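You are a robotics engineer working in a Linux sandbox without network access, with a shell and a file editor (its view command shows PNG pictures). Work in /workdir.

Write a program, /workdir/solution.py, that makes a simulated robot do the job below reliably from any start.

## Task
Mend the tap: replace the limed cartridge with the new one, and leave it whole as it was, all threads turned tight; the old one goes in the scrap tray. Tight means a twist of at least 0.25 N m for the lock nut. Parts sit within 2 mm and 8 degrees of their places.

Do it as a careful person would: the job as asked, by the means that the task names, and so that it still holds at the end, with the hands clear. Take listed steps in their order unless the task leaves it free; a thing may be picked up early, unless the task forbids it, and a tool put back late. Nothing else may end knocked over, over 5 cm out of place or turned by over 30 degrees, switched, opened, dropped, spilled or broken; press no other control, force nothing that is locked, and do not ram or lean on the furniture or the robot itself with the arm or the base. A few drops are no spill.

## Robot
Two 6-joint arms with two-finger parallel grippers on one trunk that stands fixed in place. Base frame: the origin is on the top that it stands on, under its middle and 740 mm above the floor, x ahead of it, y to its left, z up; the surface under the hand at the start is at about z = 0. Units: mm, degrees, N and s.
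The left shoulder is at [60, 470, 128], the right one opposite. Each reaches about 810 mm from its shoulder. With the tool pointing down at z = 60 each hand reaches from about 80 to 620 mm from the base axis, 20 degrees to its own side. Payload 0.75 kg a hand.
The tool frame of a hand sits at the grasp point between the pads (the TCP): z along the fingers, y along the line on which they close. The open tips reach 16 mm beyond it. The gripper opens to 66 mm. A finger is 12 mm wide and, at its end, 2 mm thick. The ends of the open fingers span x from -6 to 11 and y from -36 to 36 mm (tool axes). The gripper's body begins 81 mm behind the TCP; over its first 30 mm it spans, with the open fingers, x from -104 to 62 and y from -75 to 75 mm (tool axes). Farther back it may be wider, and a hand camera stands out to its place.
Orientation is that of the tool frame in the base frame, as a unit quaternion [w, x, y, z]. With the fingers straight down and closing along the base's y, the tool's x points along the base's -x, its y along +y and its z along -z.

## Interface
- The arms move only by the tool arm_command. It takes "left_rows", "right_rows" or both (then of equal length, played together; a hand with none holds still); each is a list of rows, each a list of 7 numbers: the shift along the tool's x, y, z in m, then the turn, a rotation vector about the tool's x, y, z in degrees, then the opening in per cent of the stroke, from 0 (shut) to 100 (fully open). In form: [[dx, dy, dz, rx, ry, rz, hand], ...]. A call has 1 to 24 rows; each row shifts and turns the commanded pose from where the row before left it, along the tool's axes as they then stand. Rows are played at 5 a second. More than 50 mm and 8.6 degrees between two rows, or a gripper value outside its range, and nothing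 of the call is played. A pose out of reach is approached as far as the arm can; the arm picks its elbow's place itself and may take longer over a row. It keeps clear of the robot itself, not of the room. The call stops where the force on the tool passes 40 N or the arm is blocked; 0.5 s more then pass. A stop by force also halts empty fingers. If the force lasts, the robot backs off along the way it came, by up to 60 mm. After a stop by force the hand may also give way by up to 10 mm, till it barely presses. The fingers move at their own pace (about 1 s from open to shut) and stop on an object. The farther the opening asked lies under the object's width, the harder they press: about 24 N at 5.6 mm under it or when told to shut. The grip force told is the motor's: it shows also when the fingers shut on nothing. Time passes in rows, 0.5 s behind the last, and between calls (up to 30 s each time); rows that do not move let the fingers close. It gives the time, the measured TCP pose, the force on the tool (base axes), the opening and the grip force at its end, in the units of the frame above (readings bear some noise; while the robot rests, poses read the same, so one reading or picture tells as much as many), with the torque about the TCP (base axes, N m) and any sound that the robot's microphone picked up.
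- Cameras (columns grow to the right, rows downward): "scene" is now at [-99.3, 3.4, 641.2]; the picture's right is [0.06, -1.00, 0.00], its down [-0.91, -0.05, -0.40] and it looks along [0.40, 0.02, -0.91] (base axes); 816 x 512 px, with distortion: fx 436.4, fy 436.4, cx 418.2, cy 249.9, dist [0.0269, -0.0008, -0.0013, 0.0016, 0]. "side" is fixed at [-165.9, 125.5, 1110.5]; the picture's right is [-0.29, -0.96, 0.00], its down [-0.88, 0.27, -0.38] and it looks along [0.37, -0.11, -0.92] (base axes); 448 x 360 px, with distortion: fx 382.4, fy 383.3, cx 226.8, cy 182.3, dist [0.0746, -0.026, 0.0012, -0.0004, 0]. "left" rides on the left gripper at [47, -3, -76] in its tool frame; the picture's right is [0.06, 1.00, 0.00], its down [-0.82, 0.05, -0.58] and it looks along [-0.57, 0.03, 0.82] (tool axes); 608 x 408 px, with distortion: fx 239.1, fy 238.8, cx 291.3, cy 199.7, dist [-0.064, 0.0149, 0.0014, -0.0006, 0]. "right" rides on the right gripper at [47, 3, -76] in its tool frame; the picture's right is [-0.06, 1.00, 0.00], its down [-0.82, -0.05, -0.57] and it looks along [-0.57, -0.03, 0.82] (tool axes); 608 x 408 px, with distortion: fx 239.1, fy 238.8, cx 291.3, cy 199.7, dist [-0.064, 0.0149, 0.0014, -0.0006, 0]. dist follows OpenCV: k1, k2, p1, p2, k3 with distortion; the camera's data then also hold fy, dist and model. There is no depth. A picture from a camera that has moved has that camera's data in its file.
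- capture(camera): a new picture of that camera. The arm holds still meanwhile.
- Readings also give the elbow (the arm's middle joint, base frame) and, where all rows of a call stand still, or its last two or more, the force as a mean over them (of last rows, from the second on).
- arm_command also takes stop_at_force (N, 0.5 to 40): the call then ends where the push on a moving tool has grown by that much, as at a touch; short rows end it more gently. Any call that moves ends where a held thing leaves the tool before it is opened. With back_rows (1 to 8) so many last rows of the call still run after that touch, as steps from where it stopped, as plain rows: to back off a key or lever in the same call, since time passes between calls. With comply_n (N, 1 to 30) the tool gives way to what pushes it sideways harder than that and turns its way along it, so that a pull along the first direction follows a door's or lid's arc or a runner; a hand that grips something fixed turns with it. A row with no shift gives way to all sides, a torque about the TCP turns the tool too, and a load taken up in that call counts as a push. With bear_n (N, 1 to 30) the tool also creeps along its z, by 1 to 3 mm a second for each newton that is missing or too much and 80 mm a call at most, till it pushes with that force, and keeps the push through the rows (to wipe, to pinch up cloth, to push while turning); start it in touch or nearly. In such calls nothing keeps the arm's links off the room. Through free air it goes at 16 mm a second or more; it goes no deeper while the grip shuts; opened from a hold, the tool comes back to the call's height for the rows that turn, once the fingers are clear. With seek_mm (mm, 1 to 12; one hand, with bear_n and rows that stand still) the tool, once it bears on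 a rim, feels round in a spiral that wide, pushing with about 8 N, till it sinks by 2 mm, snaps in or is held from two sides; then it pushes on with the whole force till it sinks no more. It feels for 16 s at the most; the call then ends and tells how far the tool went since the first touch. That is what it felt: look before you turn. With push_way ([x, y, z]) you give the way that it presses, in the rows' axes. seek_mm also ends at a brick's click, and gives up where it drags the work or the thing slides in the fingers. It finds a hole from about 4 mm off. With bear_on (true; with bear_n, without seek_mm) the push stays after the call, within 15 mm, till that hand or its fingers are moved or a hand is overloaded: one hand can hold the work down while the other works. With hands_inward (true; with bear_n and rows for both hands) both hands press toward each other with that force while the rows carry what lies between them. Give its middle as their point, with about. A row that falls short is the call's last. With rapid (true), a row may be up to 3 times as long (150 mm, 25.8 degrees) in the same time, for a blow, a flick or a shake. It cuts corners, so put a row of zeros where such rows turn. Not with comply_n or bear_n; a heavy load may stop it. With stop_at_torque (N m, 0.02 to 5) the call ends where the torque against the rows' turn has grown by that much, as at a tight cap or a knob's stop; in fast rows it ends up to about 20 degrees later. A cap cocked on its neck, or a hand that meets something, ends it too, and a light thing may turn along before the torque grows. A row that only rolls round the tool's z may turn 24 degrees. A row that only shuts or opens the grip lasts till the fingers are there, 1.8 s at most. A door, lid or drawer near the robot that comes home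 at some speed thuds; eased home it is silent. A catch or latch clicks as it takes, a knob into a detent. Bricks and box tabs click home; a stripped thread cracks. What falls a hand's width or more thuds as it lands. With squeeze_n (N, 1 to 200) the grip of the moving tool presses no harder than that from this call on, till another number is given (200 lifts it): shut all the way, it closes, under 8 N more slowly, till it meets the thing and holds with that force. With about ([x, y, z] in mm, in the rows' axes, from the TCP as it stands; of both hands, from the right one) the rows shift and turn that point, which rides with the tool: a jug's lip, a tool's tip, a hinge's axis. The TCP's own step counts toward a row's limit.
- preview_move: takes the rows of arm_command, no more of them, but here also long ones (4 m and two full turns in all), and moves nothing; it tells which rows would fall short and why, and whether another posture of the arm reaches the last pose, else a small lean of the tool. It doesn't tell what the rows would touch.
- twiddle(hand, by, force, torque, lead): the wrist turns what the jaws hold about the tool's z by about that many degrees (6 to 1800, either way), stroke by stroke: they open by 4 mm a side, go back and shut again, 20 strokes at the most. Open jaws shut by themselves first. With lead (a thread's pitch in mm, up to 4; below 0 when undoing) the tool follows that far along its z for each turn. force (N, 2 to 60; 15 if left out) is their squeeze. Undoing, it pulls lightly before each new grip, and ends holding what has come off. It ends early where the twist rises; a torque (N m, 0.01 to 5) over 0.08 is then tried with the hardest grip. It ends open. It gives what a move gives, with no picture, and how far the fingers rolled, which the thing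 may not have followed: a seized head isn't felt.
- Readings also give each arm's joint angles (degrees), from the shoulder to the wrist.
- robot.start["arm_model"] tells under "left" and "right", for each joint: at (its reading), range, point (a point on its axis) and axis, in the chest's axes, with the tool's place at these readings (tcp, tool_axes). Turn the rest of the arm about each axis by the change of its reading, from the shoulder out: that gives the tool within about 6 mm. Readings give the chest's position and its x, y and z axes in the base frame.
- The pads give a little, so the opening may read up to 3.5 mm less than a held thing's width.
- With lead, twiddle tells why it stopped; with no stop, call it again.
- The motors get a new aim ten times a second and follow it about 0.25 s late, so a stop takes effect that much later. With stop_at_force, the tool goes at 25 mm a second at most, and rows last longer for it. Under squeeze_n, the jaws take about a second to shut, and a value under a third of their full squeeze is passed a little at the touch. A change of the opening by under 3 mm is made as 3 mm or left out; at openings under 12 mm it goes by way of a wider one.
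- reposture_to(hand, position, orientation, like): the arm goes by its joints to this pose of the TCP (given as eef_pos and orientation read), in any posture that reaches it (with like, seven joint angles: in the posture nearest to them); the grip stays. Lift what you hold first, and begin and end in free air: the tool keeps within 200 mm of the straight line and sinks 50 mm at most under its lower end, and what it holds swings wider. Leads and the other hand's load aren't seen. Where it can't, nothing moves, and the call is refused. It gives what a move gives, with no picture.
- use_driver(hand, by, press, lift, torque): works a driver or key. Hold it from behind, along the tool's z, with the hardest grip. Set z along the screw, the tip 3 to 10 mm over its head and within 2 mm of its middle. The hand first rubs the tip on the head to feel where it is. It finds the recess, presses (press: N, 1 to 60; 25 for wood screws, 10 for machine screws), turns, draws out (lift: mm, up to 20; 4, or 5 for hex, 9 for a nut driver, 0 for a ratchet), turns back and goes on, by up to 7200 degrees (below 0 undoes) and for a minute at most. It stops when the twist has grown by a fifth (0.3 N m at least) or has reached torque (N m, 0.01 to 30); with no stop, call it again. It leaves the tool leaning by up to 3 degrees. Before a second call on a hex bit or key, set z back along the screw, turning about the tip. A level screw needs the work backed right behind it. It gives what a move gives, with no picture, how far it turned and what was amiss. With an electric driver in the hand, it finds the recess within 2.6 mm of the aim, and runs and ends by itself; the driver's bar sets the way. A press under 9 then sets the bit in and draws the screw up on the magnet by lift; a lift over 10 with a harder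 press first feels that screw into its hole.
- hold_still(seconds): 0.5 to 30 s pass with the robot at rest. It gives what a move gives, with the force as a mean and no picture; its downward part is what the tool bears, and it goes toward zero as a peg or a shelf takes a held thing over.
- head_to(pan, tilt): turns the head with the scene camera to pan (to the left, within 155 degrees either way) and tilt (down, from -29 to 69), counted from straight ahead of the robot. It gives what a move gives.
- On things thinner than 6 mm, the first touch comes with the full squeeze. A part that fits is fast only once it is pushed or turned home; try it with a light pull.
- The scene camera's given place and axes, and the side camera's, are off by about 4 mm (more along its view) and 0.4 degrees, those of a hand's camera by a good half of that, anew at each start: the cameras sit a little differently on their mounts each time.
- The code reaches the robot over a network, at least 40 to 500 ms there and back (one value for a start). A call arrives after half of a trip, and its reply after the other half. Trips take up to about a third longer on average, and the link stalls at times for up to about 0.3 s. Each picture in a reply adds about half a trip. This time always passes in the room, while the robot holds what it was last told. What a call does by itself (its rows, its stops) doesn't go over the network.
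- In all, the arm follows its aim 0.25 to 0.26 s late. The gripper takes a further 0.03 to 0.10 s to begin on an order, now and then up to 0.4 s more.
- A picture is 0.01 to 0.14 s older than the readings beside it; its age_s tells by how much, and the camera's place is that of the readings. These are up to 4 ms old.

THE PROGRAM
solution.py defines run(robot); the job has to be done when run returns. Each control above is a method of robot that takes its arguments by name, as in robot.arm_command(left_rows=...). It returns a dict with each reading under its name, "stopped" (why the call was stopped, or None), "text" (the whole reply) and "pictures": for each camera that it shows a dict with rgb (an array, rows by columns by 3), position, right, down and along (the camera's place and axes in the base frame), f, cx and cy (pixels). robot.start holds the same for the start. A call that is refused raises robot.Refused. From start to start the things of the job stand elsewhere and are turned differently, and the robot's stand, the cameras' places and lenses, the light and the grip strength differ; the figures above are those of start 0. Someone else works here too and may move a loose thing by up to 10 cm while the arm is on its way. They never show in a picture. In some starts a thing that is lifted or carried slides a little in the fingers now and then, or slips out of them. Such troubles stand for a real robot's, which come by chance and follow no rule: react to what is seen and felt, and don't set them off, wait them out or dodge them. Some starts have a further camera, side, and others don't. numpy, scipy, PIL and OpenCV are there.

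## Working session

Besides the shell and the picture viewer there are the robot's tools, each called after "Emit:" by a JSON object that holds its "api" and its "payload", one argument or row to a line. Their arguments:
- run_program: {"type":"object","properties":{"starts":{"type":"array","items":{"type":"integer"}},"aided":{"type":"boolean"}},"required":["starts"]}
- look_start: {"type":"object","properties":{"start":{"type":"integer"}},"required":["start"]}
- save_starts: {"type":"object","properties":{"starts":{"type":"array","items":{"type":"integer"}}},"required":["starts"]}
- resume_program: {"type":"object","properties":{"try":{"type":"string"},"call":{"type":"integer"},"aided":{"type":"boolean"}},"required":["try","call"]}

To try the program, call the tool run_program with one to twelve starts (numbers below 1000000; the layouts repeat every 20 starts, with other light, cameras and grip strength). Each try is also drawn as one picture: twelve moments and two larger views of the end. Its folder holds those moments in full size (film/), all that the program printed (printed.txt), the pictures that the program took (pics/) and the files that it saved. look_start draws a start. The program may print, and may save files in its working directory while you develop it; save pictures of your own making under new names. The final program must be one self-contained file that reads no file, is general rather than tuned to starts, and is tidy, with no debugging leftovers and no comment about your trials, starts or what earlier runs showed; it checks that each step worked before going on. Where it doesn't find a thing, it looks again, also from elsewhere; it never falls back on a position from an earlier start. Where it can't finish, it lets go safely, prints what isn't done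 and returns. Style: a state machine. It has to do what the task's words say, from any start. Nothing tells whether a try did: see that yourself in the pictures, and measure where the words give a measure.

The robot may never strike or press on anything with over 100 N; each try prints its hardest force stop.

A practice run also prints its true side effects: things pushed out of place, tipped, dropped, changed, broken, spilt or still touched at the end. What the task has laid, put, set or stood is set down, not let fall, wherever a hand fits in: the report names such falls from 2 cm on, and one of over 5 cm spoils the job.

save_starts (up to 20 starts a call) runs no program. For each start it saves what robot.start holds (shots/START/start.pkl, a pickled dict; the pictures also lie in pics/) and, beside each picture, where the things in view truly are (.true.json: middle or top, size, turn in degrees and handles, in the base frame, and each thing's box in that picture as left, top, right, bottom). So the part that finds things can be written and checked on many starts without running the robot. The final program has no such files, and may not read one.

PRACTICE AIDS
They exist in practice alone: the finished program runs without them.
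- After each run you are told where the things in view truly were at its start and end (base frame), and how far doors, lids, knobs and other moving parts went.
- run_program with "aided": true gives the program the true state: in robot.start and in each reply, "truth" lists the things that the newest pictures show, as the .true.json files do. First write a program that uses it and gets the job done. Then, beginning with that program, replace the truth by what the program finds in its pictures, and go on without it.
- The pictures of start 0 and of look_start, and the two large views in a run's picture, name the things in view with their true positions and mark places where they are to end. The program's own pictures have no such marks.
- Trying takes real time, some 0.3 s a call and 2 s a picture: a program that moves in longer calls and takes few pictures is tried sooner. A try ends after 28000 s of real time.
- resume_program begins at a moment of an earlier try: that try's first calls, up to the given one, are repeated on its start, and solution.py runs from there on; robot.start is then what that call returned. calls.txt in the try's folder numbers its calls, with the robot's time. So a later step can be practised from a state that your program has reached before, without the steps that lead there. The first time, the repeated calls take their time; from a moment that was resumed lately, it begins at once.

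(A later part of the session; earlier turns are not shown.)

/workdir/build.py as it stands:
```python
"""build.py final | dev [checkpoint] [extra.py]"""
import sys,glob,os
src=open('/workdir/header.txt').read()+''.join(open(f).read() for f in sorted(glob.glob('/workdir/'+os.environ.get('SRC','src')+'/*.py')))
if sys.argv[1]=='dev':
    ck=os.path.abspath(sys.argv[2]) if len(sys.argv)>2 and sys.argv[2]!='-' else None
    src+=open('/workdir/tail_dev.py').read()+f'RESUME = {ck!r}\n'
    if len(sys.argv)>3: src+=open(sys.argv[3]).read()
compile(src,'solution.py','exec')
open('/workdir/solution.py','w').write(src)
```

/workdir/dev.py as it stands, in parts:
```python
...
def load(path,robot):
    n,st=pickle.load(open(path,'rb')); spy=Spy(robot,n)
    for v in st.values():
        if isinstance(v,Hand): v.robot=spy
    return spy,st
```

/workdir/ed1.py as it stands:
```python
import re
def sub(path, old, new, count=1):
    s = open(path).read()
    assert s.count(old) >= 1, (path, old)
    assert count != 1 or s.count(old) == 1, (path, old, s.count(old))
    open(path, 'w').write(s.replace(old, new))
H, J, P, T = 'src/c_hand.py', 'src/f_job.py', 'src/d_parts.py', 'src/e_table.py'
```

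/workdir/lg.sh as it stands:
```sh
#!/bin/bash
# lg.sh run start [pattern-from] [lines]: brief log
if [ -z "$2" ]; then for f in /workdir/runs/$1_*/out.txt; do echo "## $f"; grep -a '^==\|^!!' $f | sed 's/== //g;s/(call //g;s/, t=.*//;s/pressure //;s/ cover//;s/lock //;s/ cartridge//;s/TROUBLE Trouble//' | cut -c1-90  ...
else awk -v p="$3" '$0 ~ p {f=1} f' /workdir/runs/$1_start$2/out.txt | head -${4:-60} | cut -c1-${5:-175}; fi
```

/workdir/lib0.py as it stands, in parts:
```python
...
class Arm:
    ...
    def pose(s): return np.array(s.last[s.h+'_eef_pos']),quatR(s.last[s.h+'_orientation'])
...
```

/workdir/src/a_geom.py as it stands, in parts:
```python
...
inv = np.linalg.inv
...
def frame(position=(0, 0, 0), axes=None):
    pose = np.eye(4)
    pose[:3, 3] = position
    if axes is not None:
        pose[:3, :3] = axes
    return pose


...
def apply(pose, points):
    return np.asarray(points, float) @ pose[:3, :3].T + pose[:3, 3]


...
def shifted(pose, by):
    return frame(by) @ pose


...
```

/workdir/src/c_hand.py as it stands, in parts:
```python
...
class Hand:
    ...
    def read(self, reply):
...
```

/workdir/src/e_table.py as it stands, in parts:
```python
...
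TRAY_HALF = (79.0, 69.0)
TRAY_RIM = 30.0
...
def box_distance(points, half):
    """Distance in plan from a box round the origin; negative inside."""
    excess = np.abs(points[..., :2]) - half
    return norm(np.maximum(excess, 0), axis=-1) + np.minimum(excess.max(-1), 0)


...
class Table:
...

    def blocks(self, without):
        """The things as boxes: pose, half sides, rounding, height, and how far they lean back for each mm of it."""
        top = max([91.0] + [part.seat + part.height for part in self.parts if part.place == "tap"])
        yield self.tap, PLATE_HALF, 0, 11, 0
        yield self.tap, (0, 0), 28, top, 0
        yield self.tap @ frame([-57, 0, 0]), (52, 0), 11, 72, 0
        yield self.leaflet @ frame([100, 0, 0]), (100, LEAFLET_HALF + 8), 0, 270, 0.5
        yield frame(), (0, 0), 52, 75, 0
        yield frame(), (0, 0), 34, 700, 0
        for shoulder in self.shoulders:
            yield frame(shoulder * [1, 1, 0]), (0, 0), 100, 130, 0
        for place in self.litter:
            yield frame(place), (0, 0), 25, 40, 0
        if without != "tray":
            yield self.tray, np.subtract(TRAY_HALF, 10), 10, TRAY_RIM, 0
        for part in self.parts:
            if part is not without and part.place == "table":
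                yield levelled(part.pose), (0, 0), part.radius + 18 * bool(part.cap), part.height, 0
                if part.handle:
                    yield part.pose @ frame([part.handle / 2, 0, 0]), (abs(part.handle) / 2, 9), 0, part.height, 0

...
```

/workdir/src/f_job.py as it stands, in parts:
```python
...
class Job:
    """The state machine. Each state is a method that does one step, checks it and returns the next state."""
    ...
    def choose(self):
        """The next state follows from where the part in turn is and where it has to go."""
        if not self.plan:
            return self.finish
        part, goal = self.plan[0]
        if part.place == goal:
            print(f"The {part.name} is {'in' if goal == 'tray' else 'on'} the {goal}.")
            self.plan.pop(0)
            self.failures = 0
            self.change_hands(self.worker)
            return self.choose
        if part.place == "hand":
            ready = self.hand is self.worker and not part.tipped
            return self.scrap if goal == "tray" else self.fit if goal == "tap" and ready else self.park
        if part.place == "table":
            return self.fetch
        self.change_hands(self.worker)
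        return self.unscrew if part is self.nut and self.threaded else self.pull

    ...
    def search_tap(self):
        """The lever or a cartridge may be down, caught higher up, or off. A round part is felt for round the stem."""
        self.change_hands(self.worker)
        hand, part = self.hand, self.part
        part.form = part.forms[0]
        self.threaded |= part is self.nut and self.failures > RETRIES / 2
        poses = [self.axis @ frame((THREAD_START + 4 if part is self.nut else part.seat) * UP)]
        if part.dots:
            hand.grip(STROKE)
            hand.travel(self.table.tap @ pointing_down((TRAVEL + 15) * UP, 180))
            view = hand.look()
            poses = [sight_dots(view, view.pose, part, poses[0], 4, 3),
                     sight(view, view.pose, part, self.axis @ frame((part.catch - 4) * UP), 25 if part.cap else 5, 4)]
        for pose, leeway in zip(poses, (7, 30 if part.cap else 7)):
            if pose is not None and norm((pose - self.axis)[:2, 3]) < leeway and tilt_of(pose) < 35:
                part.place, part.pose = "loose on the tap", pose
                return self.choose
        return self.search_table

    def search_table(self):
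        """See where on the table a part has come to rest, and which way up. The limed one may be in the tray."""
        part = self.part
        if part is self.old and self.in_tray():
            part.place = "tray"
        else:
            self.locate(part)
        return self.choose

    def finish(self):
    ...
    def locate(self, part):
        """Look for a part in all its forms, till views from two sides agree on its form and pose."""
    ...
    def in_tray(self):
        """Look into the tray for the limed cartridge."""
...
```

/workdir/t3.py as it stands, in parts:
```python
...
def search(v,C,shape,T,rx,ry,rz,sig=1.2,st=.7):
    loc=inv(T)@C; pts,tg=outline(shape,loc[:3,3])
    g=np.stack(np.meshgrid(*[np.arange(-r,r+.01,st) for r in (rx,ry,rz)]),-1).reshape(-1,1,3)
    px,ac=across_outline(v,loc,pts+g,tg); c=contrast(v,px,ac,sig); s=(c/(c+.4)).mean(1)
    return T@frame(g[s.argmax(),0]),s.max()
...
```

```bash
cd /workdir && cat show.py; for f in $(grep -al 'limed cartridge slipped' runs/*/printed.txt); do d=$(dirname $f); [ -f $d/out.txt ] && (echo $d; grep -a -B1 -A0 'limed cartridge slipped' $d/out.txt | sed 's/  */ /g' | cut -c1-120; grep -a '^==' $d/out.txt | awk '/after_slip limed/{f=4} f>0{print; f--}' | cut -c1-30 | tr '\n' ';'; echo); done
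```

```text
import cv2,numpy as np,sys
fs=[a.split(':') for a in sys.argv[1:]]
ims=[cv2.imread(f'runs/{r}_start{s}/snap_{int(n):03d}.png')[:300,76:532] for r,s,n in fs]
for im,f in zip(ims,fs): im[:]=(255*(im/255)**.8); cv2.putText(im,':'.join(f),(3,14),0,.5,(0,255,255),1)
ims+=[0*ims[0]]*(-len(ims)%3)
cv2.imwrite('v/m.png',np.vstack([np.hstack(ims[i:i+3]) for i in range(0,len(ims),3)]))
runs/049_start46
 [195] r12 [-72.9 -129. 146.4][-0. -0.2] y-125.5 F=[1 5 0] Mz=0.0 w=0.0 STOP row 9 (right hand): the held thing left the
!! TROUBLE Slip the limed cartridge slipped
== after_slip limed cartridge ;== fetch limed cartridge (call;== recover limed cartridge (ca;== fetch limed cartridge (call;
runs/049_start60
 [155] l9 sforce=16 [0.9 -0.5 148.4][-0.1 -0.6] y-179.3 F=[ 0 -1 0] Mz=-0.02 w=8.0 STOP row 8 (left hand): the held thin
!! TROUBLE Slip the limed cartridge slipped
== after_slip limed cartridge ;== recover limed cartridge (ca;== scrap limed cartridge (call;== fetch limed cartridge (call;
runs/050_start1
 [150] l3 [-0.5 0.8 183.1][-0.1 0.3] y-179.9 F=[-1 2 0] Mz=0.04 w=0.0 STOP row 3 (left hand): the held thing left the to
!! TROUBLE Slip the limed cartridge slipped
== after_slip limed cartridge ;== search_tap limed cartridge ;== pull limed cartridge (call ;== scrap limed cartridge (call;== after_slip limed cartridge ;
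runs/054_start29
 [173] l9 sforce=16 [-3.7 1. 157.6][-0.3 0.8] y179.2 F=[1 1 1] Mz=0.01 w=0.0 STOP row 9 (left hand): the held thing left
!! TROUBLE Slip the limed cartridge slipped
== after_slip limed cartridge ;== search_tap limed cartridge ;== pull limed cartridge (call ;== scrap limed cartridge (call;
```

```bash
cd /workdir && cat > t72.py <<'E'
import glob,re
for f in sorted(glob.glob('runs/0[4-7]*/out.txt')):
    L=open(f,errors='ignore').read().split('\n'); st=''
    for i,l in enumerate(L):
        if l.startswith('=='): st=l[3:].split('(')[0]
        if 'TROUBLE Slip the' in l:
            m=re.search(r'\] ([lr])\d+ [^\[]*\[([^\]]*)\]',L[i-1])
            print(f[5:17],st,m.group(1),[round(float(x)) for x in m.group(2).split()] if m else L[i-1][:60])
E
python3 t72.py
```

```text
046_start12/ park lever  l [76, 141, 41]
048_start16/ park lock nut  l [1, 76, 179]Traceback (most recent call last):
  File "/workdir/t72.py", line 8, in <module>
    print(f[5:17],st,m.group(1),[round(float(x)) for x in m.group(2).split()] if m else L[i-1][:60])
                     ^^^^^^^
AttributeError: 'NoneType' object has no attribute 'group'
```

```bash
cd /workdir && sed -i 's/st,m.group(1),/st,m and m.group(1),/' t72.py && python3 t72.py
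```

```text
046_start12/ park lever  l [76, 141, 41]
048_start16/ park lock nut  l [1, 76, 179]
048_start16/ park lock nut  None !! TROUBLE Slip the lock nut slipped
048_start22/ park dome cover  l [-232, 120, 108]
049_start46/ fetch limed cartridge  r [-73, -129, 146]
049_start49/ fetch lever  l [85, 145, 64]
049_start60/ park lever  l [69, 118, 187]
049_start60/ pull limed cartridge  l [1, 0, 148]
050_start1/o pull lock nut  l [-1, -1, 184]
050_start1/o pull limed cartridge  l [0, 1, 183]
054_start22/ park dome cover  l [-135, 182, 67]
054_start24/ fit lock nut  l [-10, 5, 154]
054_start25/ pull lever  l [-3, 2, 183]
054_start29/ pull lock nut  l [-3, 2, 184]
054_start29/ pull limed cartridge  l [-4, 1, 158]
054_start31/ fetch lever  l [-26, 176, 100]
060_start306 park dome cover  l [-3, 117, 51]
060_start316 park lever  l [-130, 133, 42]
061_start402 fetch new cartridge  l [-173, 100, 152]
061_start402 fetch new cartridge  l [-244, 69, 103]
061_start412 park lever  l [-1, 7, 186]
061_start412 park dome cover  l [24, 153, 54]
061_start412 turn_over lever  l [25, 146, 91]
062_start421 pull lever  l [-1, 0, 183]
062_start433 pull lever  l [-2, 0, 183]
070_start622 park dome cover  l [-138, 194, 150]
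070_start626 park lock nut  l [117, 265, 149]
070_start638 park dome cover  l [-24, -131, 55]
```

```bash
cd /workdir && f=$(ls shots/*/pics/*scene.true.json | head -1); python3 -c "
import json,sys
for t in json.load(open('$f')):
    if 'tray' in t['name']: print(t)"; ./lg.sh 070 629 'DROP limed' 14 150 | sed 's/  */ /g;s/{.*//'; ./lg.sh 070 621 'DROP lock' 14 150 | sed 's/  */ /g;s/{.*//'
```

```text
!! DROP limed cartridge [-8.3 -191.3 183.7][-0.1 0.2] y-179.8
!! TROUBLE Slip dropped ('limed cartridge', 'tray') at [ -8. -191. 184.]
== after_slip limed cartridge (call 181, t=321)
 [182] l1 opening=0 [-8.3 -190.3 184.][0. 0.5] y-179.8 F=[-2 7 -3] Mz=-0.04 w=0.0 
 [183] l1 opening=28.6 [-8. -191. 183.8][0.1 0.4] y-179.8 F=[0 0 0] Mz=-0.06 w=28.9 
 [184] l2 [-8.3 -190.3 198.4][0.2 -0.] y-179.9 F=[-3 11 -4] Mz=-0.04 w=28.9 
== search_table limed cartridge (call 184, t=325)
 [185] l1 opening=66 [-8.6 -191.2 198.3][0.1 -0.] y-179.9 F=[-4 10 -4] Mz=-0.03 w=65.9 
 [186] l3 [-32.8 -191.5 178.3][-0.2 0.1] y179.7 F=[ 3 -10 3] Mz=-0.05 w=65.9 
 [188] LOOK limed cartridge=[ -8.8 -184.8 44. ]/-88.0/t18
 find_tray [-10.9 -186.6 0.][0. 0.] y72.0
 something_in True 
== fetch new cartridge (call 188, t=329)
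 [189] l1 opening=66 [-33. -191.1 178.6][-0.2 0.1] y179.7 F=[ 3 -10 2] Mz=-0.05 w=65.9 
!! DROP lock nut [57.5 211.3 185.][0.4 -0.8] y-179.6
!! TROUBLE Slip dropped ('lock nut', 'table') at [ 58. 211. 185.]
== after_slip lock nut (call 121, t=229)
 [122] l1 opening=0 [57.4 212.1 184.8][0.3 -0.6] y-179.6 F=[1 0 0] Mz=0.0 w=0.0 
 [123] l1 opening=53 [58.1 211.7 184.9][0.5 -0.8] y-179.6 F=[ 2 -2 2] Mz=0.04 w=53.4 
 [124] l2 [57.2 212. 195.7][0.1 -0.6] y-179.7 F=[ 0 1 -3] Mz=0.06 w=53.4 
== search_table lock nut (call 124, t=233)
 [125] l1 opening=66 [57.3 212. 197.3][0.3 -0.9] y-179.7 F=[ 0 0 -2] Mz=0.1 w=65.9 
 [126] l3 [99.1 213.3 182.][-0.2 -0.3] y-179.7 F=[-5 2 -1] Mz=0.08 w=65.9 
 [128] LOOK lock nut=[ 35.3 151.1 15. ]/-3.0/t180
 sight_round lock nut: None 
 sight_fallen lock nut: None 
 sight_round lock nut: None 
 identify NoneTraceback (most recent call last):
  File "<string>", line 4, in <module>
    if 'tray' in t['name']: print(t)
                 ~^^^^^^^^
TypeError: string indices must be integers, not 'str'
```

```bash
cd /workdir && f=$(ls shots/*/pics/*scene.true.json | head -1); python3 -c "
import json,sys
d=json.load(open('$f'))
for t in (d if isinstance(d,list) else [x for v in d.values() if isinstance(v,list) for x in v]):
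    if isinstance(t,dict) and 'tray' in t.get('name',''): print(t)"; ls runs/070_start629/snap_188.png runs/070_start621/snap_128.png && python3 - <<'E'
import cv2,numpy as np
a=cv2.imread('/workdir/runs/070_start629/snap_188.png');b=cv2.imread('/workdir/runs/070_start621/snap_128.png')
cv2.imwrite('/workdir/v/m.png',np.hstack([a,b]))
E
```

```text
{'name': 'scrap tray', 'top': [226.0, -127.0, 4.0], 'size': [136.0, 116.0], 'yaw': -107.0}
runs/070_start621/snap_128.png
runs/070_start629/snap_188.png
```

View /workdir/v/m.png

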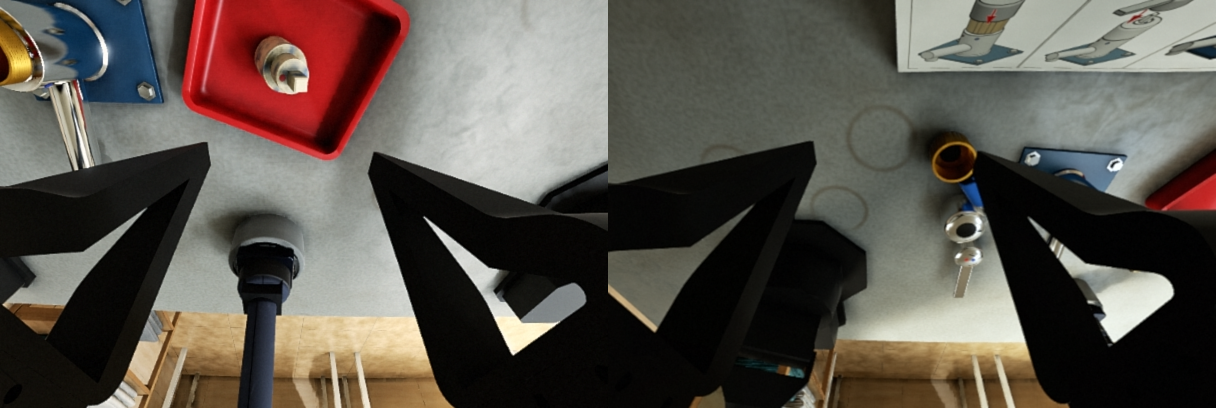

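```bash
cd /workdir && python3 - <<'E'
from ed1 import *
sub(T, '''        if without != "tray":
            yield self.tray, np.subtract(TRAY_HALF, 10), 10, TRAY_RIM, 0
        for part in self.parts:
            if part is not without and part.place == "table":
''', '''        if self.has_in_tray(without):
            x, y = np.subtract(TRAY_HALF, 5)
            for middle, half in (((x, 0), (0, y)), ((-x, 0), (0, y)), ((0, y), (x, 0)), ((0, -y), (x, 0))):
                yield self.tray @ frame([*middle, 0]), half, 5, TRAY_RIM, 0
        elif without != "tray":
            yield self.tray, np.subtract(TRAY_HALF, 10), 10, TRAY_RIM, 0
        for part in self.parts:
            if part is not without and part.place == "table":
''')
sub(T, '''    def blocks(self, without):
''', '''    def has_in_tray(self, part):
        """Whether a part has fallen into the tray. Only for such a part is the tray hollow."""
        fallen = isinstance(part, Part) and part.place in ("table", "unknown")
        return fallen and box_distance(apply(inv(self.tray), part.pose[:3, 3]), TRAY_HALF) < -10

    def blocks(self, without):
''')
sub(J, '''        """See where on the table a part has come to rest, and which way up. The limed one may be in the tray."""
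        part = self.part
        if part is self.old and self.in_tray():
            part.place = "tray"
        else:
            self.locate(part)
        return self.choose
''', '''        """See where a part has come to rest, and which way up. It may have knocked another out of its place.

        If the limed cartridge has fallen into the tray, it is taken once more and set down, unless that keeps failing.
        """
        part = self.part
        if part is self.old and self.in_tray():
            part.place, part.pose = "tray" if self.failures > 3 else "table", self.table.tray
        if part.place != "tray":
            for other in self.parts:
                if self.failures >= 3 and other is not part and other.place == "table":
                    self.locate(other)
            self.locate(part)
        return self.choose
''')
sub(J, '''        if part.place == "table":
            return self.fetch
''', '''        if part.place in ("table", "unknown"):
            return self.fetch if part.place == "table" else self.search_table
''')
sub(J, "zip(poses, (7, 30 if part.cap else 7))", "zip(poses, (7, 30 if part.cap else 14))")
E
grep -a '== ' runs/070_start621/out.txt | head -14; ls runs/070_start621/ck* runs/070_start629/ck_18*; python3 build.py dev runs/070_start621/ck_124.pkl
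```

```text
== look_round lever (call 0, t=0)
== survey lever (call 0, t=0)
== pull lever (call 26, t=41)
== park lever (call 34, t=54)
== pull dome cover (call 47, t=80)
== park dome cover (call 56, t=95)
== unscrew lock nut (call 68, t=119)
== pull lock nut (call 110, t=204)
== park lock nut (call 118, t=223)
== after_slip lock nut (call 121, t=229)
== search_table lock nut (call 124, t=233)
== recover lock nut (call 207, t=411)
== search_tap lock nut (call 208, t=414)
== pull lock nut (call 208, t=414)
runs/070_start621/ck_026.pkl
runs/070_start621/ck_047.pkl
runs/070_start621/ck_068.pkl
runs/070_start621/ck_110.pkl
runs/070_start621/ck_124.pkl
runs/070_start621/ck_207.pkl
runs/070_start621/ck_208.pkl
runs/070_start621/ck_216.pkl
runs/070_start621/ck_218.pkl
runs/070_start621/ck_301.pkl
runs/070_start621/ck_302.pkl
runs/070_start621/ck_310.pkl
runs/070_start621/ck_312.pkl
runs/070_start621/ck_320.pkl
runs/070_start621/ck_322.pkl
runs/070_start621/ck_405.pkl
runs/070_start621/ck_406.pkl
runs/070_start621/ck_416.pkl
runs/070_start621/ck_418.pkl
runs/070_start621/ck_428.pkl
runs/070_start621/ck_430.pkl
runs/070_start621/ck_513.pkl
runs/070_start621/ck_514.pkl
runs/070_start621/ck_523.pkl
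runs/070_start621/ck_525.pkl
runs/070_start629/ck_184.pkl
runs/070_start629/ck_188.pkl
```

Emit:
{"api": "resume_program", "payload": {
  "try": "070_start621",
  "call": 124,
  "aided": true
}}

```text
start 621: the program ran to its end; ended at 1468 s after 659 calls; force stops 0; side effects: none; picture: runs/071_start621/film.png
truly, at the start (base frame, mm): cartridge middle [276.0, 255.0, 40.0], turned -128.0 degrees; dome cover middle [238.0, 120.0, 95.0], turned -90.0 degrees; tap lever middle [204.0, 120.0, 132.0], turned -90.0 degrees; scrap tray top [247.0, -105.0, 4.0], turned -116.0 degrees; toilet roll middle [418.0, -500.0, 49.0], turned -11.0 degrees; leaflet middle [469.0, 132.0, 133.0], turned -85.0 degrees; airer arm middle [498.0, -220.0, 6.0], turned 6.0 degrees
truly, at the end (base frame, mm): cartridge middle [238.0, 120.0, 93.0], turned -90.0 degrees; dome cover middle [238.0, 120.0, 95.0], turned -90.0 degrees; tap lever middle [204.0, 120.0, 132.0], turned -90.0 degrees; limed cartridge middle [254.0, -104.0, 44.0], turned -97.0 degrees; scrap tray top [247.0, -105.0, 4.0], turned -116.0 degrees; toilet roll middle [418.0, -500.0, 49.0], turned -11.0 degrees; airer arm middle [498.0, -220.0, 6.0], turned 6.0 degrees; leaflet middle [469.0, 132.0, 133.0], turned -85.0 degrees
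Setback: the lock nut is not to be found.
Setback: the fingers missed the lock nut.
The lock nut is on the table.
The pressure ring is on the table.
The limed cartridge is in the tray.
Setback: the new cartridge has yet to be stood up.
The new cartridge is on the tap.
The pressure ring is on the tap.
Setback: the lock nut has yet to be stood up.
The lock nut is on the tap.
The dome cover is on the tap.
The lever is on the tap.
The tap is mended.
```

```bash
cd /workdir && ./lg.sh 071 && python3 build.py dev runs/070_start629/ck_184.pkl
```

```text
## /workdir/runs/071_start621/out.txt
search_table nut 124;!!  the nut is not to be found;recover nut 207;search_tap nut 208;pull nut 208;!!  the fingers missed the nut;recover nut 215;search_table nut 217;pull ring 260;park ring 274;pull limed 285;scrap limed 294;fetch limed 307;scrap limed 326;check_tray limed 345;fetch new 351;park new 369;!!  the new has yet to be stood up;recover new 379;search_table new 380;fetch new 388;turn_over new 405;fetch new 428;fit new 446;inspect new 465;fetch ring 469;fit ring 490;inspect ring 504;square_stem ring 504;fetch nut 513;park nut 532;!!  the nut has yet to be stood up;recover nut 542;search_table nut 543;fetch nut 551;turn_over nut 567;fetch nut 619;fit nut 637;tighten nut 650;fetch dome 702;fit dome 722;inspect dome 740;fetch lever 740;fit lever 761;inspect lever 777;finish  781;
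```

Emit:
{"api": "resume_program", "payload": {
  "try": "070_start629",
  "call": 184,
  "aided": true
}}

```text
start 629: the program ran to its end; ended at 848 s after 313 calls; force stops 0; side effects: mx limed was dropped, not set down; picture: runs/072_start629/film.png
truly, at the start (base frame, mm): cartridge middle [340.0, 116.0, 40.0], turned 75.0 degrees; dome cover middle [238.0, 170.0, 95.0], turned -90.0 degrees; tap lever middle [204.0, 170.0, 132.0], turned -90.0 degrees; scrap tray top [231.0, -19.0, 4.0], turned -109.0 degrees; toilet roll middle [418.0, -450.0, 49.0], turned -11.0 degrees; leaflet middle [529.0, 116.0, 133.0], turned -87.0 degrees
truly, at the end (base frame, mm): cartridge middle [238.0, 170.0, 93.0], turned -90.0 degrees; dome cover middle [238.0, 171.0, 95.0], turned -90.0 degrees; tap lever middle [204.0, 170.0, 132.0], turned -90.0 degrees; limed cartridge middle [226.0, -16.0, 44.0], turned -91.0 degrees; scrap tray top [231.0, -19.0, 4.0], turned -109.0 degrees; toilet roll middle [418.0, -450.0, 49.0], turned -11.0 degrees
The limed cartridge is in the tray.
The new cartridge is on the tap.
The pressure ring is on the tap.
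The lock nut is on the tap.
The dome cover is on the tap.
The lever is on the tap.
The tap is mended.
```

```bash
cd /workdir && ./lg.sh 072; awk '/== fetch new/{exit} 1' runs/072_start629/out.txt | sed 's/  */ /g;s/{.*//' | cut -c1-130
```

```text
## /workdir/runs/072_start629/out.txt
search_table limed 184;fetch limed 205;scrap limed 226;check_tray limed 241;fetch new 245;fit new 264;inspect new 291;fetch ring 295;fit ring 316;inspect ring 329;square_stem ring 329;fetch nut 337;fit nut 355;tighten nut 368;fetch dome 417;fit dome 437;inspect dome 455;fetch lever 455;fit lever 474;inspect lever 491;finish  495;
== search_table limed cartridge (call 184, t=325)
 [185] l1 opening=66 [-8.5 -191.3 198.3][0.1 -0.] y-179.9 F=[-2 9 -4] Mz=0.0 w=65.9 
 [186] l3 [-32.8 -191.4 178.2][-0.2 0.1] y179.7 F=[ 2 -11 3] Mz=-0.04 w=65.9 
 [188] LOOK limed cartridge=[ -8.8 -184.8 44. ]/-88.0/t18
 find_tray [-10.9 -186.6 0.][0. 0.] y72.0
 something_in True 
 [189] l1 opening=66 [-33. -191.3 178.5][-0.2 0.1] y179.8 F=[ 3 -9 2] Mz=-0.08 w=65.9 
 [190] l13 [3.9 -148.6 183.1][-0.1 0.1] y-107.9 F=[ 3 -9 2] Mz=-0.02 w=65.9 
 [192] LOOK limed cartridge=[ -8.8 -184.8 44. ]/-88.0/t18
 sight_cartridge limed cartridge: [-5. -174.2 4.8][-6.9 -17.6] y4.4 
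 sight_fallen limed cartridge: None 
 identify tipped 0/0 [-5. -174.2 4.8][-6.9 -17.6] y4.4
 [193] l1 opening=66 [3.9 -148.2 183.1][-0.1 0.1] y-107.9 F=[ 3 -7 0] Mz=-0.04 w=65.9 
 [194] l13 [13.4 -190.5 184.9][0. -0.2] y-38.0 F=[-4 11 -4] Mz=-0.04 w=65.9 
 [196] LOOK limed cartridge=[ -8.8 -184.8 44. ]/-88.0/t18
 sight_cartridge limed cartridge: None 
 sight_fallen limed cartridge: None 
 identify None
 [197] l1 opening=66 [13.4 -191. 185.1][0.1 -0.3] y-38.0 F=[-3 8 -3] Mz=-0.01 w=65.9 
 [198] l24 [-31.3 -175.4 178.7][-0. 0.1] y-178.0 F=[ 2 -4 0] Mz=0.03 w=65.9 
 [200] LOOK limed cartridge=[ -8.8 -184.8 44. ]/-88.0/t18
 sight_cartridge limed cartridge: None 
 sight_fallen limed cartridge: None 
 identify None
 [201] l1 opening=66 [-31.6 -175. 179.1][-0. 0.1] y-178.1 F=[ 3 -6 1] Mz=0.06 w=65.9 
 [202] l24 [-10. -158.8 179.][-0.2 0.1] y-31.7 F=[ 2 -7 1] Mz=-0.03 w=65.9 
 [203] l18 [4.3 -148.8 180.3][-0.1 -0.1] y72.0 F=[ 3 -9 2] Mz=-0.02 w=65.9 
 [205] LOOK limed cartridge=[ -8.8 -184.8 44. ]/-88.0/t18
 sight_cartridge limed cartridge: [-4.3 -173.2 5.2][-7.4 -17.3] y3.7 
 sight_fallen limed cartridge: None 
 identify tipped 0/0 [-4.3 -173.2 5.2][-7.4 -17.3] y3.7
== fetch limed cartridge (call 205, t=368)
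 [206] l1 opening=66 [4.4 -148.4 180.6][-0.1 -0.1] y72.0 F=[ 3 -7 1] Mz=-0.06 w=65.9 
 [207] l24 [-16.6 -162.9 183.4][0. -0.1] y-73.2 F=[-2 5 -2] Mz=0.06 w=65.9 
 [208] l18 [-31.1 -174.8 184.9][0.2 -0.3] y-176.1 F=[-1 3 0] Mz=-0.02 w=65.9 
 [210] LOOK limed cartridge=[ -8.8 -184.8 44. ]/-88.0/t18
 sight_cartridge limed cartridge: [-5.1 -173.7 7.5][-6.8 -16.7] y3.8 
 [211] l7 [-21.6 -207.4 182.3][9.5 7.6] y-176.4 F=[-2 9 -2] Mz=-0.02 w=65.9 
 [212] l5 sforce=12 [-18.7 -209.8 121.][7.5 14.2] y-176.1 F=[ 0 -1 2] Mz=0.04 w=65.9 
 [214] LOOK limed cartridge=[ -8.8 -184.8 44. ]/-88.0/t18
 sight_cartridge limed cartridge: [-4.8 -173.4 7.7][-7.1 -16.9] y2.7 
 [215] l1 opening=40.6 [-19.1 -209.4 118.8][7.3 14.7] y-175.9 F=[-2 6 0] Mz=-0.03 w=41.0 
 [216] l2 sforce=12 [-17.4 -204.6 87.9][6.8 17.7] y-177.4 F=[ 3 -11 1] Mz=-0.01 w=41.0 STOP row 2 (left hand): the force on the to
 [217] l1 sforce=15 [-18.4 -200.8 96.2][6.7 17.9] y-176.8 F=[ 2 -9 -2] Mz=-0.07 w=41.0 
 [219] LOOK limed cartridge=[ -8.8 -184.8 44. ]/-88.0/t18
 sight_cartridge limed cartridge: [-4.9 -173.6 7.][-7.2 -17.] y3.0 
 [220] l4 sforce=12 [-14.5 -194.7 75.3][7.1 17.3] y-176.6 F=[ 3 -14 1] Mz=-0.03 w=41.0 
 [221] l2 [-14.9 -192.8 73.6][7.1 17.6] y-176.6 F=[ 4 -13 0] Mz=-0.04 w=41.0 
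 [222] l2 [-13.7 -194.3 72.3][7.2 17.1] y-176.6 F=[ 2 -11 1] Mz=-0.09 w=41.0 
 [223] l2 [-13.8 -193.7 68.4][7.2 17.2] y-176.5 F=[ 3 -13 0] Mz=-0.07 w=41.0 
 [224] l1 opening=0 [-13.4 -193.7 66.7][7.3 17.] y-176.6 F=[ 2 -13 0] Mz=-0.01 w=22.7 
 [225] l4 [-4.8 -191.8 71.4][7.3 16.9] y-176.6 F=[-2 8 -2] Mz=0.02 w=22.7 
 [226] l12 [-6.7 -192.3 188.2][9.3 11.] y-176.4 F=[-2 6 -2] Mz=0.01 w=22.7 
== scrap limed cartridge (call 226, t=408)
 [228] LOOK limed cartridge=[ -0.8 -187.8 165. ]/-87.0/t15
 sight_dots limed cartridge: [0.7 0.5 63.4][0.1 0.] y-179.7
 [229] l7 [-8.7 -185.9 177.4][0.1 0.5] y-179.3 F=[ 4 -11 3] Mz=0.09 w=22.7 
 [231] LOOK limed cartridge=[ -6.8 -184.8 153. ]/-90.0/t2
 find_tray [-4.9 -186.6 0.][0. 0.] y72.0
 [232] l2 [-13.1 -186.3 182.1][-0.2 -0.2] y-179.3 F=[ 3 -8 0] Mz=-0.07 w=22.7 
 [233] l9 sforce=12 [-11.8 -185.6 81.1][0.5 -0.4] y-179.5 F=[0 0 1] Mz=0.03 w=22.7 
 [234] l2 [-11.7 -185.8 78.][0.5 -0.4] y-179.5 F=[ 1 -1 3] Mz=0.01 w=22.7 
 [235] l2 [-12. -185.6 75.5][0.5 -0.3] y-179.6 F=[ 0 -1 2] Mz=0.02 w=22.7 
 [236] l2 [-11.9 -186.9 72.2][0.5 -0.5] y-179.6 F=[1 0 2] Mz=0.02 w=22.7 
 [237] l2 [-11.9 -186.9 69.5][0.5 -0.4] y-179.7 F=[0 1 1] Mz=0.05 w=22.7 
 [238] l2 [-12.2 -186.3 68.2][0.4 -0.2] y-179.7 F=[ 2 -3 8] Mz=0.11 w=22.7 
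 [239] l2 [-12.2 -186.4 68.2][0.5 -0.4] y-179.8 F=[ 1 -4 9] Mz=0.05 w=22.7 
 [240] l1 opening=40.6 [-12.6 -186.8 68.2][0.4 -0.5] y-179.7 F=[-1 3 0] Mz=0.07 w=40.8 
 [241] l12 [-12.8 -186.5 177.6][0.3 0.1] y179.8 F=[-2 8 -3] Mz=0.03 w=40.8 
== check_tray limed cartridge (call 241, t=431)
 [242] l1 opening=66 [-12.3 -187.6 178.2][0.4 -0.3] y179.8 F=[ 1 -2 1] Mz=0.03 w=65.6 
 [243] l2 [-38.7 -187. 178.3][-0. 0.4] y179.7 F=[ 2 -9 1] Mz=-0.04 w=65.6 
 [245] LOOK limed cartridge=[ -10.8 -184.8 44. ]/-91.0/t0
 find_tray [-10.9 -186.6 0.][0. 0.] y72.0
 something_in True 
```

```bash
cd /workdir && cat > x_tmp.py <<'E'
_fetch = Job.fetch
def fetch(job):
    if job.part is job.new: return job.finish
    return _fetch(job)
Job.fetch = fetch
_landing = Job.landing
def landing(job):
    s = _landing(job)
    return shifted(s, [15, 38, 0])
Job.landing = landing
def find_tray(view, centre, reach, f=find_tray):
    t = f(view, centre, reach)
    return t
E
python3 build.py dev runs/070_start629/ck_184.pkl x_tmp.py
```

```text
(no output)
```

Emit:
{"api": "resume_program", "payload": {
  "try": "070_start629",
  "call": 184,
  "aided": true
}}

```text
start 629: the program ran to its end; ended at 439 s after 62 calls; force stops 0; side effects: mx limed was dropped, not set down; picture: runs/073_start629/film.png
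truly, at the start (base frame, mm): cartridge middle [340.0, 116.0, 40.0], turned 75.0 degrees; dome cover middle [238.0, 170.0, 95.0], turned -90.0 degrees; tap lever middle [204.0, 170.0, 132.0], turned -90.0 degrees; scrap tray top [231.0, -19.0, 4.0], turned -109.0 degrees; toilet roll middle [418.0, -450.0, 49.0], turned -11.0 degrees; leaflet middle [529.0, 116.0, 133.0], turned -87.0 degrees
truly, at the end (base frame, mm): cartridge middle [340.0, 116.0, 40.0], turned 75.0 degrees; pressure ring middle [311.0, 387.0, 5.0], turned -91.0 degrees; dome cover middle [384.0, 374.0, 19.0], turned -90.0 degrees; tap lever middle [277.0, 315.0, 17.0], turned -92.0 degrees; lock nut middle [371.0, 278.0, 15.0], turned -35.0 degrees; limed cartridge middle [241.0, 22.0, 44.0], turned -91.0 degrees; scrap tray top [231.0, -19.0, 4.0], turned -109.0 degrees; toilet roll middle [418.0, -450.0, 49.0], turned -11.0 degrees
The limed cartridge is in the tray.
The tap is mended.
```

```bash
cd /workdir && cp src_v11/e_table.py src/e_table.py && python3 - <<'E'
from ed1 import *
sub(J, '''        """See where a part has come to rest, and which way up. It may have knocked another out of its place.

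        If the limed cartridge has fallen into the tray, it is taken once more and set down, unless that keeps failing.
        """
        part = self.part
        if part is self.old and self.in_tray():
            part.place, part.pose = "tray" if self.failures > 3 else "table", self.table.tray
        if part.place != "tray":
            for other in self.parts:
                if self.failures >= 3 and other is not part and other.place == "table":
                    self.locate(other)
            self.locate(part)
        return self.choose
''', '''        """See where a part has come to rest, and which way up. It may lie in the tray, or in another part's place."""
        part = self.part
        if part is self.old and self.in_tray():
            part.place = "tray"
            return self.choose
        for other in self.parts:
            if self.failures >= 3 and other is not part and other.place == "table":
                self.locate(other)
        self.locate(part)
        return self.choose
''')
E
diff -r src src_v11; ./lg.sh 070 | grep -a -A1 '627\|630\|635' | cut -c1-900 | tail -8;  ./lg.sh 070 630 '== fit dome' 75 150 | sed 's/  */ /g;s/{.*//'
```

```text
diff -r src/f_job.py src_v11/f_job.py
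197,198c197,198
<         if part.place in ("table", "unknown"):
<             return self.fetch if part.place == "table" else self.search_table
---
>         if part.place == "table":
>             return self.fetch
243c243
<         for pose, leeway in zip(poses, (7, 30 if part.cap else 14)):
---
>         for pose, leeway in zip(poses, (7, 30 if part.cap else 7)):
250c250
<         """See where a part has come to rest, and which way up. It may lie in the tray, or in another part's place."""
---
>         """See where on the table a part has come to rest, and which way up. The limed one may be in the tray."""
254,258c254,255
<             return self.choose
<         for other in self.parts:
<             if self.failures >= 3 and other is not part and other.place == "table":
<                 self.locate(other)
<         self.locate(part)
---
>         else:
>             self.locate(part)
708,722c705
<         return self.square_stem if part is self.ring else self.choose
< 
<     def square_stem(self):
<         """The cartridge has play till the nut is on, and the lever will follow it: pinch its square stem straight."""
<         hand, cartridge = self.hand, self.new
<         goal = self.seated(cartridge) @ pads_at(0, cartridge.height - 5, 0)
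<         for _ in range(2):
<             hand.move(shifted(goal, 10 * UP), step=8)
<             hand.lower(goal[:3, 3])
<             hand.grip(0)
<             pinched = hand.width
<             hand.grip(cartridge.width + 18)
<             if abs(pinched - 2 * STEM_HALF) < 2:
<                 return self.choose
<         raise Trouble("the fingers missed the cartridge's stem")
---
>         return self.choose
## /workdir/runs/070_start627/out.txt
look_round lever 0;survey lever 0;pull lever 25;park lever 33;pull dome 46;park dome 56;!! DROP dome [22.2 251.7 75.9][-0.8 -0.2] y180.0;!! TROUBLE Slip dropped ('dome', 'table') at [ 22. 252.  76.];after_slip dome 60;search_table dome 63;unscrew nut 71;pull nut 112;park nut 119;pull ring 130;!! DROP ring [-1.7 0.1 172.3][0.4 -0.4] y179.8;!! TROUBLE Slip dropped ('ring', 'table') at [ -2.   0. 172.];after_slip ring 144;search_tap ring 147;pull ring 147;park ring 161;pull limed 173;scrap limed 182;fetch limed 194;scrap limed 215;check_tray limed 233;fetch new 239;fit new 258;!!  the new does not go on;recover new 276;fit new 276;inspect new 293;fetch ring 297;!!  the ring is no longer where it was;recover ring 306;search_table ring 308;fetch ring 316;fit ring 336;inspect ring 350;square_stem ring 350;fetch nut 358;fit nut 377;tighten nut 390;fetch dome 439;!! DROP dome [20.4 253.2 181.6][
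--
## /workdir/runs/070_start630/out.txt
look_round lever 0;survey lever 0;pull lever 26;!! DROP lever [-2.7 0.1 182.7][0.3 0.7] y179.3;!! TROUBLE Slip dropped ('lever', 'table') at [ -3.   0. 183.];after_slip lever 34;search_tap lever 37;search_table lever 41;!!  the lever is not to be found;recover lever 113;search_tap lever 114;search_table lever 118;!!  the lever is not to be found;recover lever 190;search_tap lever 191;search_table lever 195;!!  the lever is not to be found;recover lever 253;search_tap lever 254;search_table lever 258;!!  the lever is not to be found;recover lever 316;search_tap lever 317;search_table lever 321;!!  the lever is not to be found;recover lever 379;search_tap lever 380;search_table lever 384;!!  the lever is not to be found;recover lever 442;search_tap lever 443;search_table lever 447;!!  the lever is not to be found;recover lever 505;search_tap lever 506;pull lever 510;park lever 519;pull dom
## /workdir/runs/070_start635/out.txt
look_round lever 0;survey lever 0;pull lever 27;!! DROP lever [0.6 0.6 156.2][-0. 0.2] y-179.5;!! TROUBLE Slip dropped ('lever', 'table') at [  1.   1. 156.];after_slip lever 34;search_tap lever 37;pull lever 41;park lever 52;pull dome 66;park dome 76;unscrew nut 88;pull nut 134;park nut 145;!! DROP nut [68.5 288.9 114.7][-0.1 -1.4] y-179.4;!! TROUBLE Slip dropped ('nut', 'table') at [ 69. 289. 115.];after_slip nut 149;search_table nut 152;pull ring 160;park ring 175;pull limed 187;scrap limed 197;fetch limed 210;scrap limed 229;check_tray limed 248;fetch new 254;fit new 274;inspect new 294;fetch ring 298;fit ring 319;!! DROP ring [-2.1 -1.8 183.6][0.2 0.] y179.9;!! TROUBLE Slip dropped ('ring', 'tap') at [ -2.  -2. 184.];after_slip ring 320;search_tap ring 323;pull ring 323;!!  the fingers missed the ring;recover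 ring 331;pull ring 333;!!  the fingers missed the ring;recover ring 340;se
== fit dome cover (call 1041, t=1795)
 [1042] l9 [-0.6 1.1 179.4][-1. -0.] y-179.1 F=[-4 4 -2] Mz=-0.01 w=53.1 
 [1044] LOOK dome cover=[ 10.6 2.6 167. ]/-91.0/t1
 sight_round dome cover: [1.4 -0. 30.4][-0.5 0.5] y180.0 
 [1045] l2 [-0.6 -0.2 179.8][-0.8 -0.2] y-179.1 F=[ 3 -4 0] Mz=-0.08 w=53.1 
 [1046] l4 sforce=12 [-2.2 -1.1 164.4][-0.4 -0.8] y-178.9 F=[ 2 -2 2] Mz=0.06 w=53.1 
 [1047] l4 sforce=12 [-0.9 0.2 149.2][-0.1 -0.8] y-179.3 F=[ 0 -1 2] Mz=0.02 w=53.1 
 [1048] l2 [-0.7 0.4 146.3][-0.1 -0.8] y-179.2 F=[ 0 -1 3] Mz=0.07 w=53.1 
 [1049] l2 [-0.5 0.4 143.8][-0.1 -0.7] y-179.2 F=[ 1 -1 1] Mz=0.03 w=53.1 
 [1050] l2 [-0.9 0.6 141.4][-0.2 -0.7] y-179.2 F=[ 1 -1 2] Mz=0.04 w=53.1 
 [1051] l2 [-1.1 0.9 139.5][-0.3 -0.6] y-179.2 F=[0 0 1] Mz=0.01 w=53.1 
 [1052] l23 bear_n=1.8 [-0.1 0.5 120.1][-0.4 -0.7] y-179.1 F=[-1 0 3] Mz=0.05 w=53.1 
 [1053] l2 [-0.1 0.3 117.2][-0.6 -0.6] y-179.1 F=[0 0 1] Mz=-0.03 w=53.1 
 [1054] l2 [-0.5 0.5 114.6][-0.5 -0.7] y-179.0 F=[ 1 -1 2] Mz=-0.07 w=53.1 
 [1055] l2 [0. 0.5 114.][-0.5 -0.7] y-179.0 F=[-1 0 7] Mz=-0.04 w=53.1 
 [1056] l2 [0.1 0.4 114.][-0.5 -0.8] y-179.0 F=[-1 1 9] Mz=0.05 w=53.1 
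 [1057] l23 bear_n=1.8 [-0.8 0.7 113.9][-0.7 -0.6] y-179.5 F=[0 0 3] Mz=-0.12 w=53.1 
 [1058] l2 [-0.8 0.6 113.8][-0.7 -0.6] y-179.4 F=[ 0 -1 8] Mz=-0.02 w=53.1 
 [1059] l2 [-0.7 0.7 113.7][-0.7 -0.7] y-179.2 F=[ 1 -2 11] Mz=-0.02 w=53.1 
 [1060] l23 bear_n=1.8 [-1.2 0.5 113.9][-0.9 -0.7] y-179.5 F=[ 4 -5 3] Mz=-0.12 w=53.1 
 [1061] l2 [-1.1 0.6 113.8][-0.9 -0.7] y-179.3 F=[ 3 -6 8] Mz=-0.04 w=53.1 
 [1062] l2 [-1.1 0.5 113.8][-0.9 -0.7] y-179.2 F=[ 3 -4 10] Mz=-0.03 w=53.1 
 [1063] l23 bear_n=1.8 [-1.5 0.2 113.9][-0.9 -0.7] y-179.5 F=[ 8 -9 3] Mz=-0.14 w=53.1 
 [1064] l2 [-1.4 0.3 113.8][-0.9 -0.7] y-179.3 F=[ 7 -8 7] Mz=-0.08 w=53.1 
 [1065] l2 [-1.3 0.4 113.8][-0.9 -0.7] y-179.3 F=[ 9 -10 10] Mz=-0.01 w=53.1 
 [1066] l23 bear_n=1.8 [-2. 0.2 113.6][-1. -0.4] y-179.5 F=[ 8 -9 1] Mz=-0.16 w=53.1 
 [1067] l2 [-1.8 0.3 113.6][-1. -0.5] y-179.3 F=[ 6 -8 6] Mz=-0.07 w=53.1 
 [1068] l2 [-1.9 0.2 113.5][-1. -0.4] y-179.3 F=[ 10 -11 11] Mz=0.04 w=53.1 
 [1069] l23 bear_n=1.8 [-5.3 0.5 113.4][-1.7 0.] y179.7 F=[ 7 -11 2] Mz=-0.31 w=52.9 
 [1070] l2 [-5.2 0.6 113.4][-1.4 0.] y179.9 F=[ 4 -8 10] Mz=-0.18 w=52.9 
 [1071] l2 [-5.3 0.6 113.3][-1.2 -0.] y179.9 F=[ 5 -10 12] Mz=0.04 w=52.9 
 [1072] l23 bear_n=1.8 [-6.2 0.8 113.5][-1.1 0.6] y179.1 F=[ 5 -10 2] Mz=-0.23 w=52.9 
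 [1073] l2 [-6.1 0.9 113.3][-0.7 0.5] y179.3 F=[ 0 -7 11] Mz=-0.04 w=52.9 
 [1074] l2 [-6.1 1. 113.2][-0.3 0.5] y179.3 F=[ 0 -6 13] Mz=0.01 w=52.9 
 [1075] l8 [-4.5 12. 172.6][-2. 3.2] y-179.9 F=[-1 0 -4] Mz=-0.05 w=52.9 
!! TROUBLE Trouble the dome cover does not go on
== recover dome cover (call 1075, t=1860)
 [1076] l2 [-5.2 12.5 182.1][-2. 3.3] y-179.9 F=[ 0 0 -3] Mz=-0.01 w=52.9 
== fit dome cover (call 1076, t=1861)
 [1077] l2 [1.7 2.1 183.1][0.3 0.1] y-178.4 F=[ 4 -4 2] Mz=-0.02 w=52.9 
 [1079] LOOK dome cover=[ 17.6 3.6 165. ]/-98.0/t2
 sight_round dome cover: [-1.6 0.2 30.8][11.6 -0.2] y180.0 
== park dome cover (call 1079, t=1864)
 [1081] LOOK dome cover=[ 17.6 3.6 165. ]/-98.0/t2
 sight_round dome cover: [5.8 -0. 34.2][3.5 0.1] y-180.0 
 [1082] l9 [-232.4 25.3 183.3][4.3 -0.4] y-178.9 F=[ 0 -4 1] Mz=-0.04 w=52.9 
 [1083] l12 sforce=12 [-229.7 24.7 42.8][3.6 0.2] y-178.4 F=[-2 -2 2] Mz=0.05 w=52.9 
 [1084] l2 [-230.8 25.1 39.5][3.2 0.3] y-178.1 F=[-1 0 2] Mz=-0.03 w=52.9 
 [1085] l2 [-230.9 24.8 38.1][3.2 0.3] y-178.1 F=[-1 0 5] Mz=-0.01 w=52.9 
 [1086] l2 [-230.5 24.4 36.9][3.3 0.1] y-178.2 F=[ 0 -2 7] Mz=-0.02 w=52.9 
 [1087] l2 [-229.9 24. 35.7][3.5 -0.2] y-178.1 F=[ 1 -2 12] Mz=-0.03 w=52.9 
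 [1088] l2 [-229.9 23.8 35.3][3.5 -0.4] y-178.0 F=[ 1 0 18] Mz=0.0 w=52.9 
 [1089] l1 opening=71 [-230.1 23.1 35.2][3.5 -0.6] y-178.0 F=[0 0 0] Mz=-0.03 w=66.0 
 [1090] l16 [-231.1 25.2 179.5][3.5 -0.3] y-178.3 F=[ 0 0 -3] Mz=-0.01 w=66.0 
!! TROUBLE Trouble the dome cover has to be taken anew
== recover dome cover (call 1090, t=1885)
 [1091] l1 opening=80 [-231. 25.1 180.1][3.5 -0.4] y-178.2 F=[ 1 0 -3] Mz=0.0 w=66.0 
== search_table dome cover (call 1091, t=1886)
 [1092] l1 opening=66 [-231.3 24.9 180.2][3.5 -0.4] y-178.3 F=[-1 0 -3] Mz=0.0 w=66.0 
 [1093] l4 [-182.3 24.6 182.9][-0.2 -0.] y-179.3 F=[-2 5 -3] Mz=0.03 w=66.0 
 [1095] LOOK dome cover=[-214.4 27.6 19. ]/-98.0/t0
 sight_round dome cover: [-223.3 25.4 -2.5][-0.1 -0.1] y0.5 
 sight_fallen dome cover: [-208.1 31.1 2.5][-0.4 -0.] y-175.1 
 sight_round dome cover: None 
 identify tipped 0/0 [-223.4 25.4 -2.5][0. 0.] y0.5
 [1096] l1 opening=66 [-181.9 24. 183.6][-0.1 -0.1] y-179.3 F=[-2 3 -3] Mz=0.01 w=66.0 
 [1097] l15 [-231.9 -0.3 181.8][0. 0.1] y-109.7 F=[ 0 4 -2] Mz=-0.06 w=66.0 
 [1099] LOOK dome cover=[-214.4 27.6 19. ]/-98.0/t0
 sight_round dome cover: [-222.8 24.4 -3.1][-0. 0.1] y0.5 
 sight_fallen dome cover: None 
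 sight_round dome cover: None 
 identify tipped 0/0 [-222.8 24.5 -3.1][0. 0.] y0.5
== fetch dome cover (call 1099, t=1899)
 [1100] l1 opening=66 [-232.2 -1. 182.5][0.1 0.] y-109.7 F=[ 0 3 -1] Mz=-0.06 w=66.0 
 [1101] l13 [-248.9 23.5 183.1][0.3 -0.4] y-179.3 F=[ 0 -5 1] Mz=0.1 w=66.0 
```

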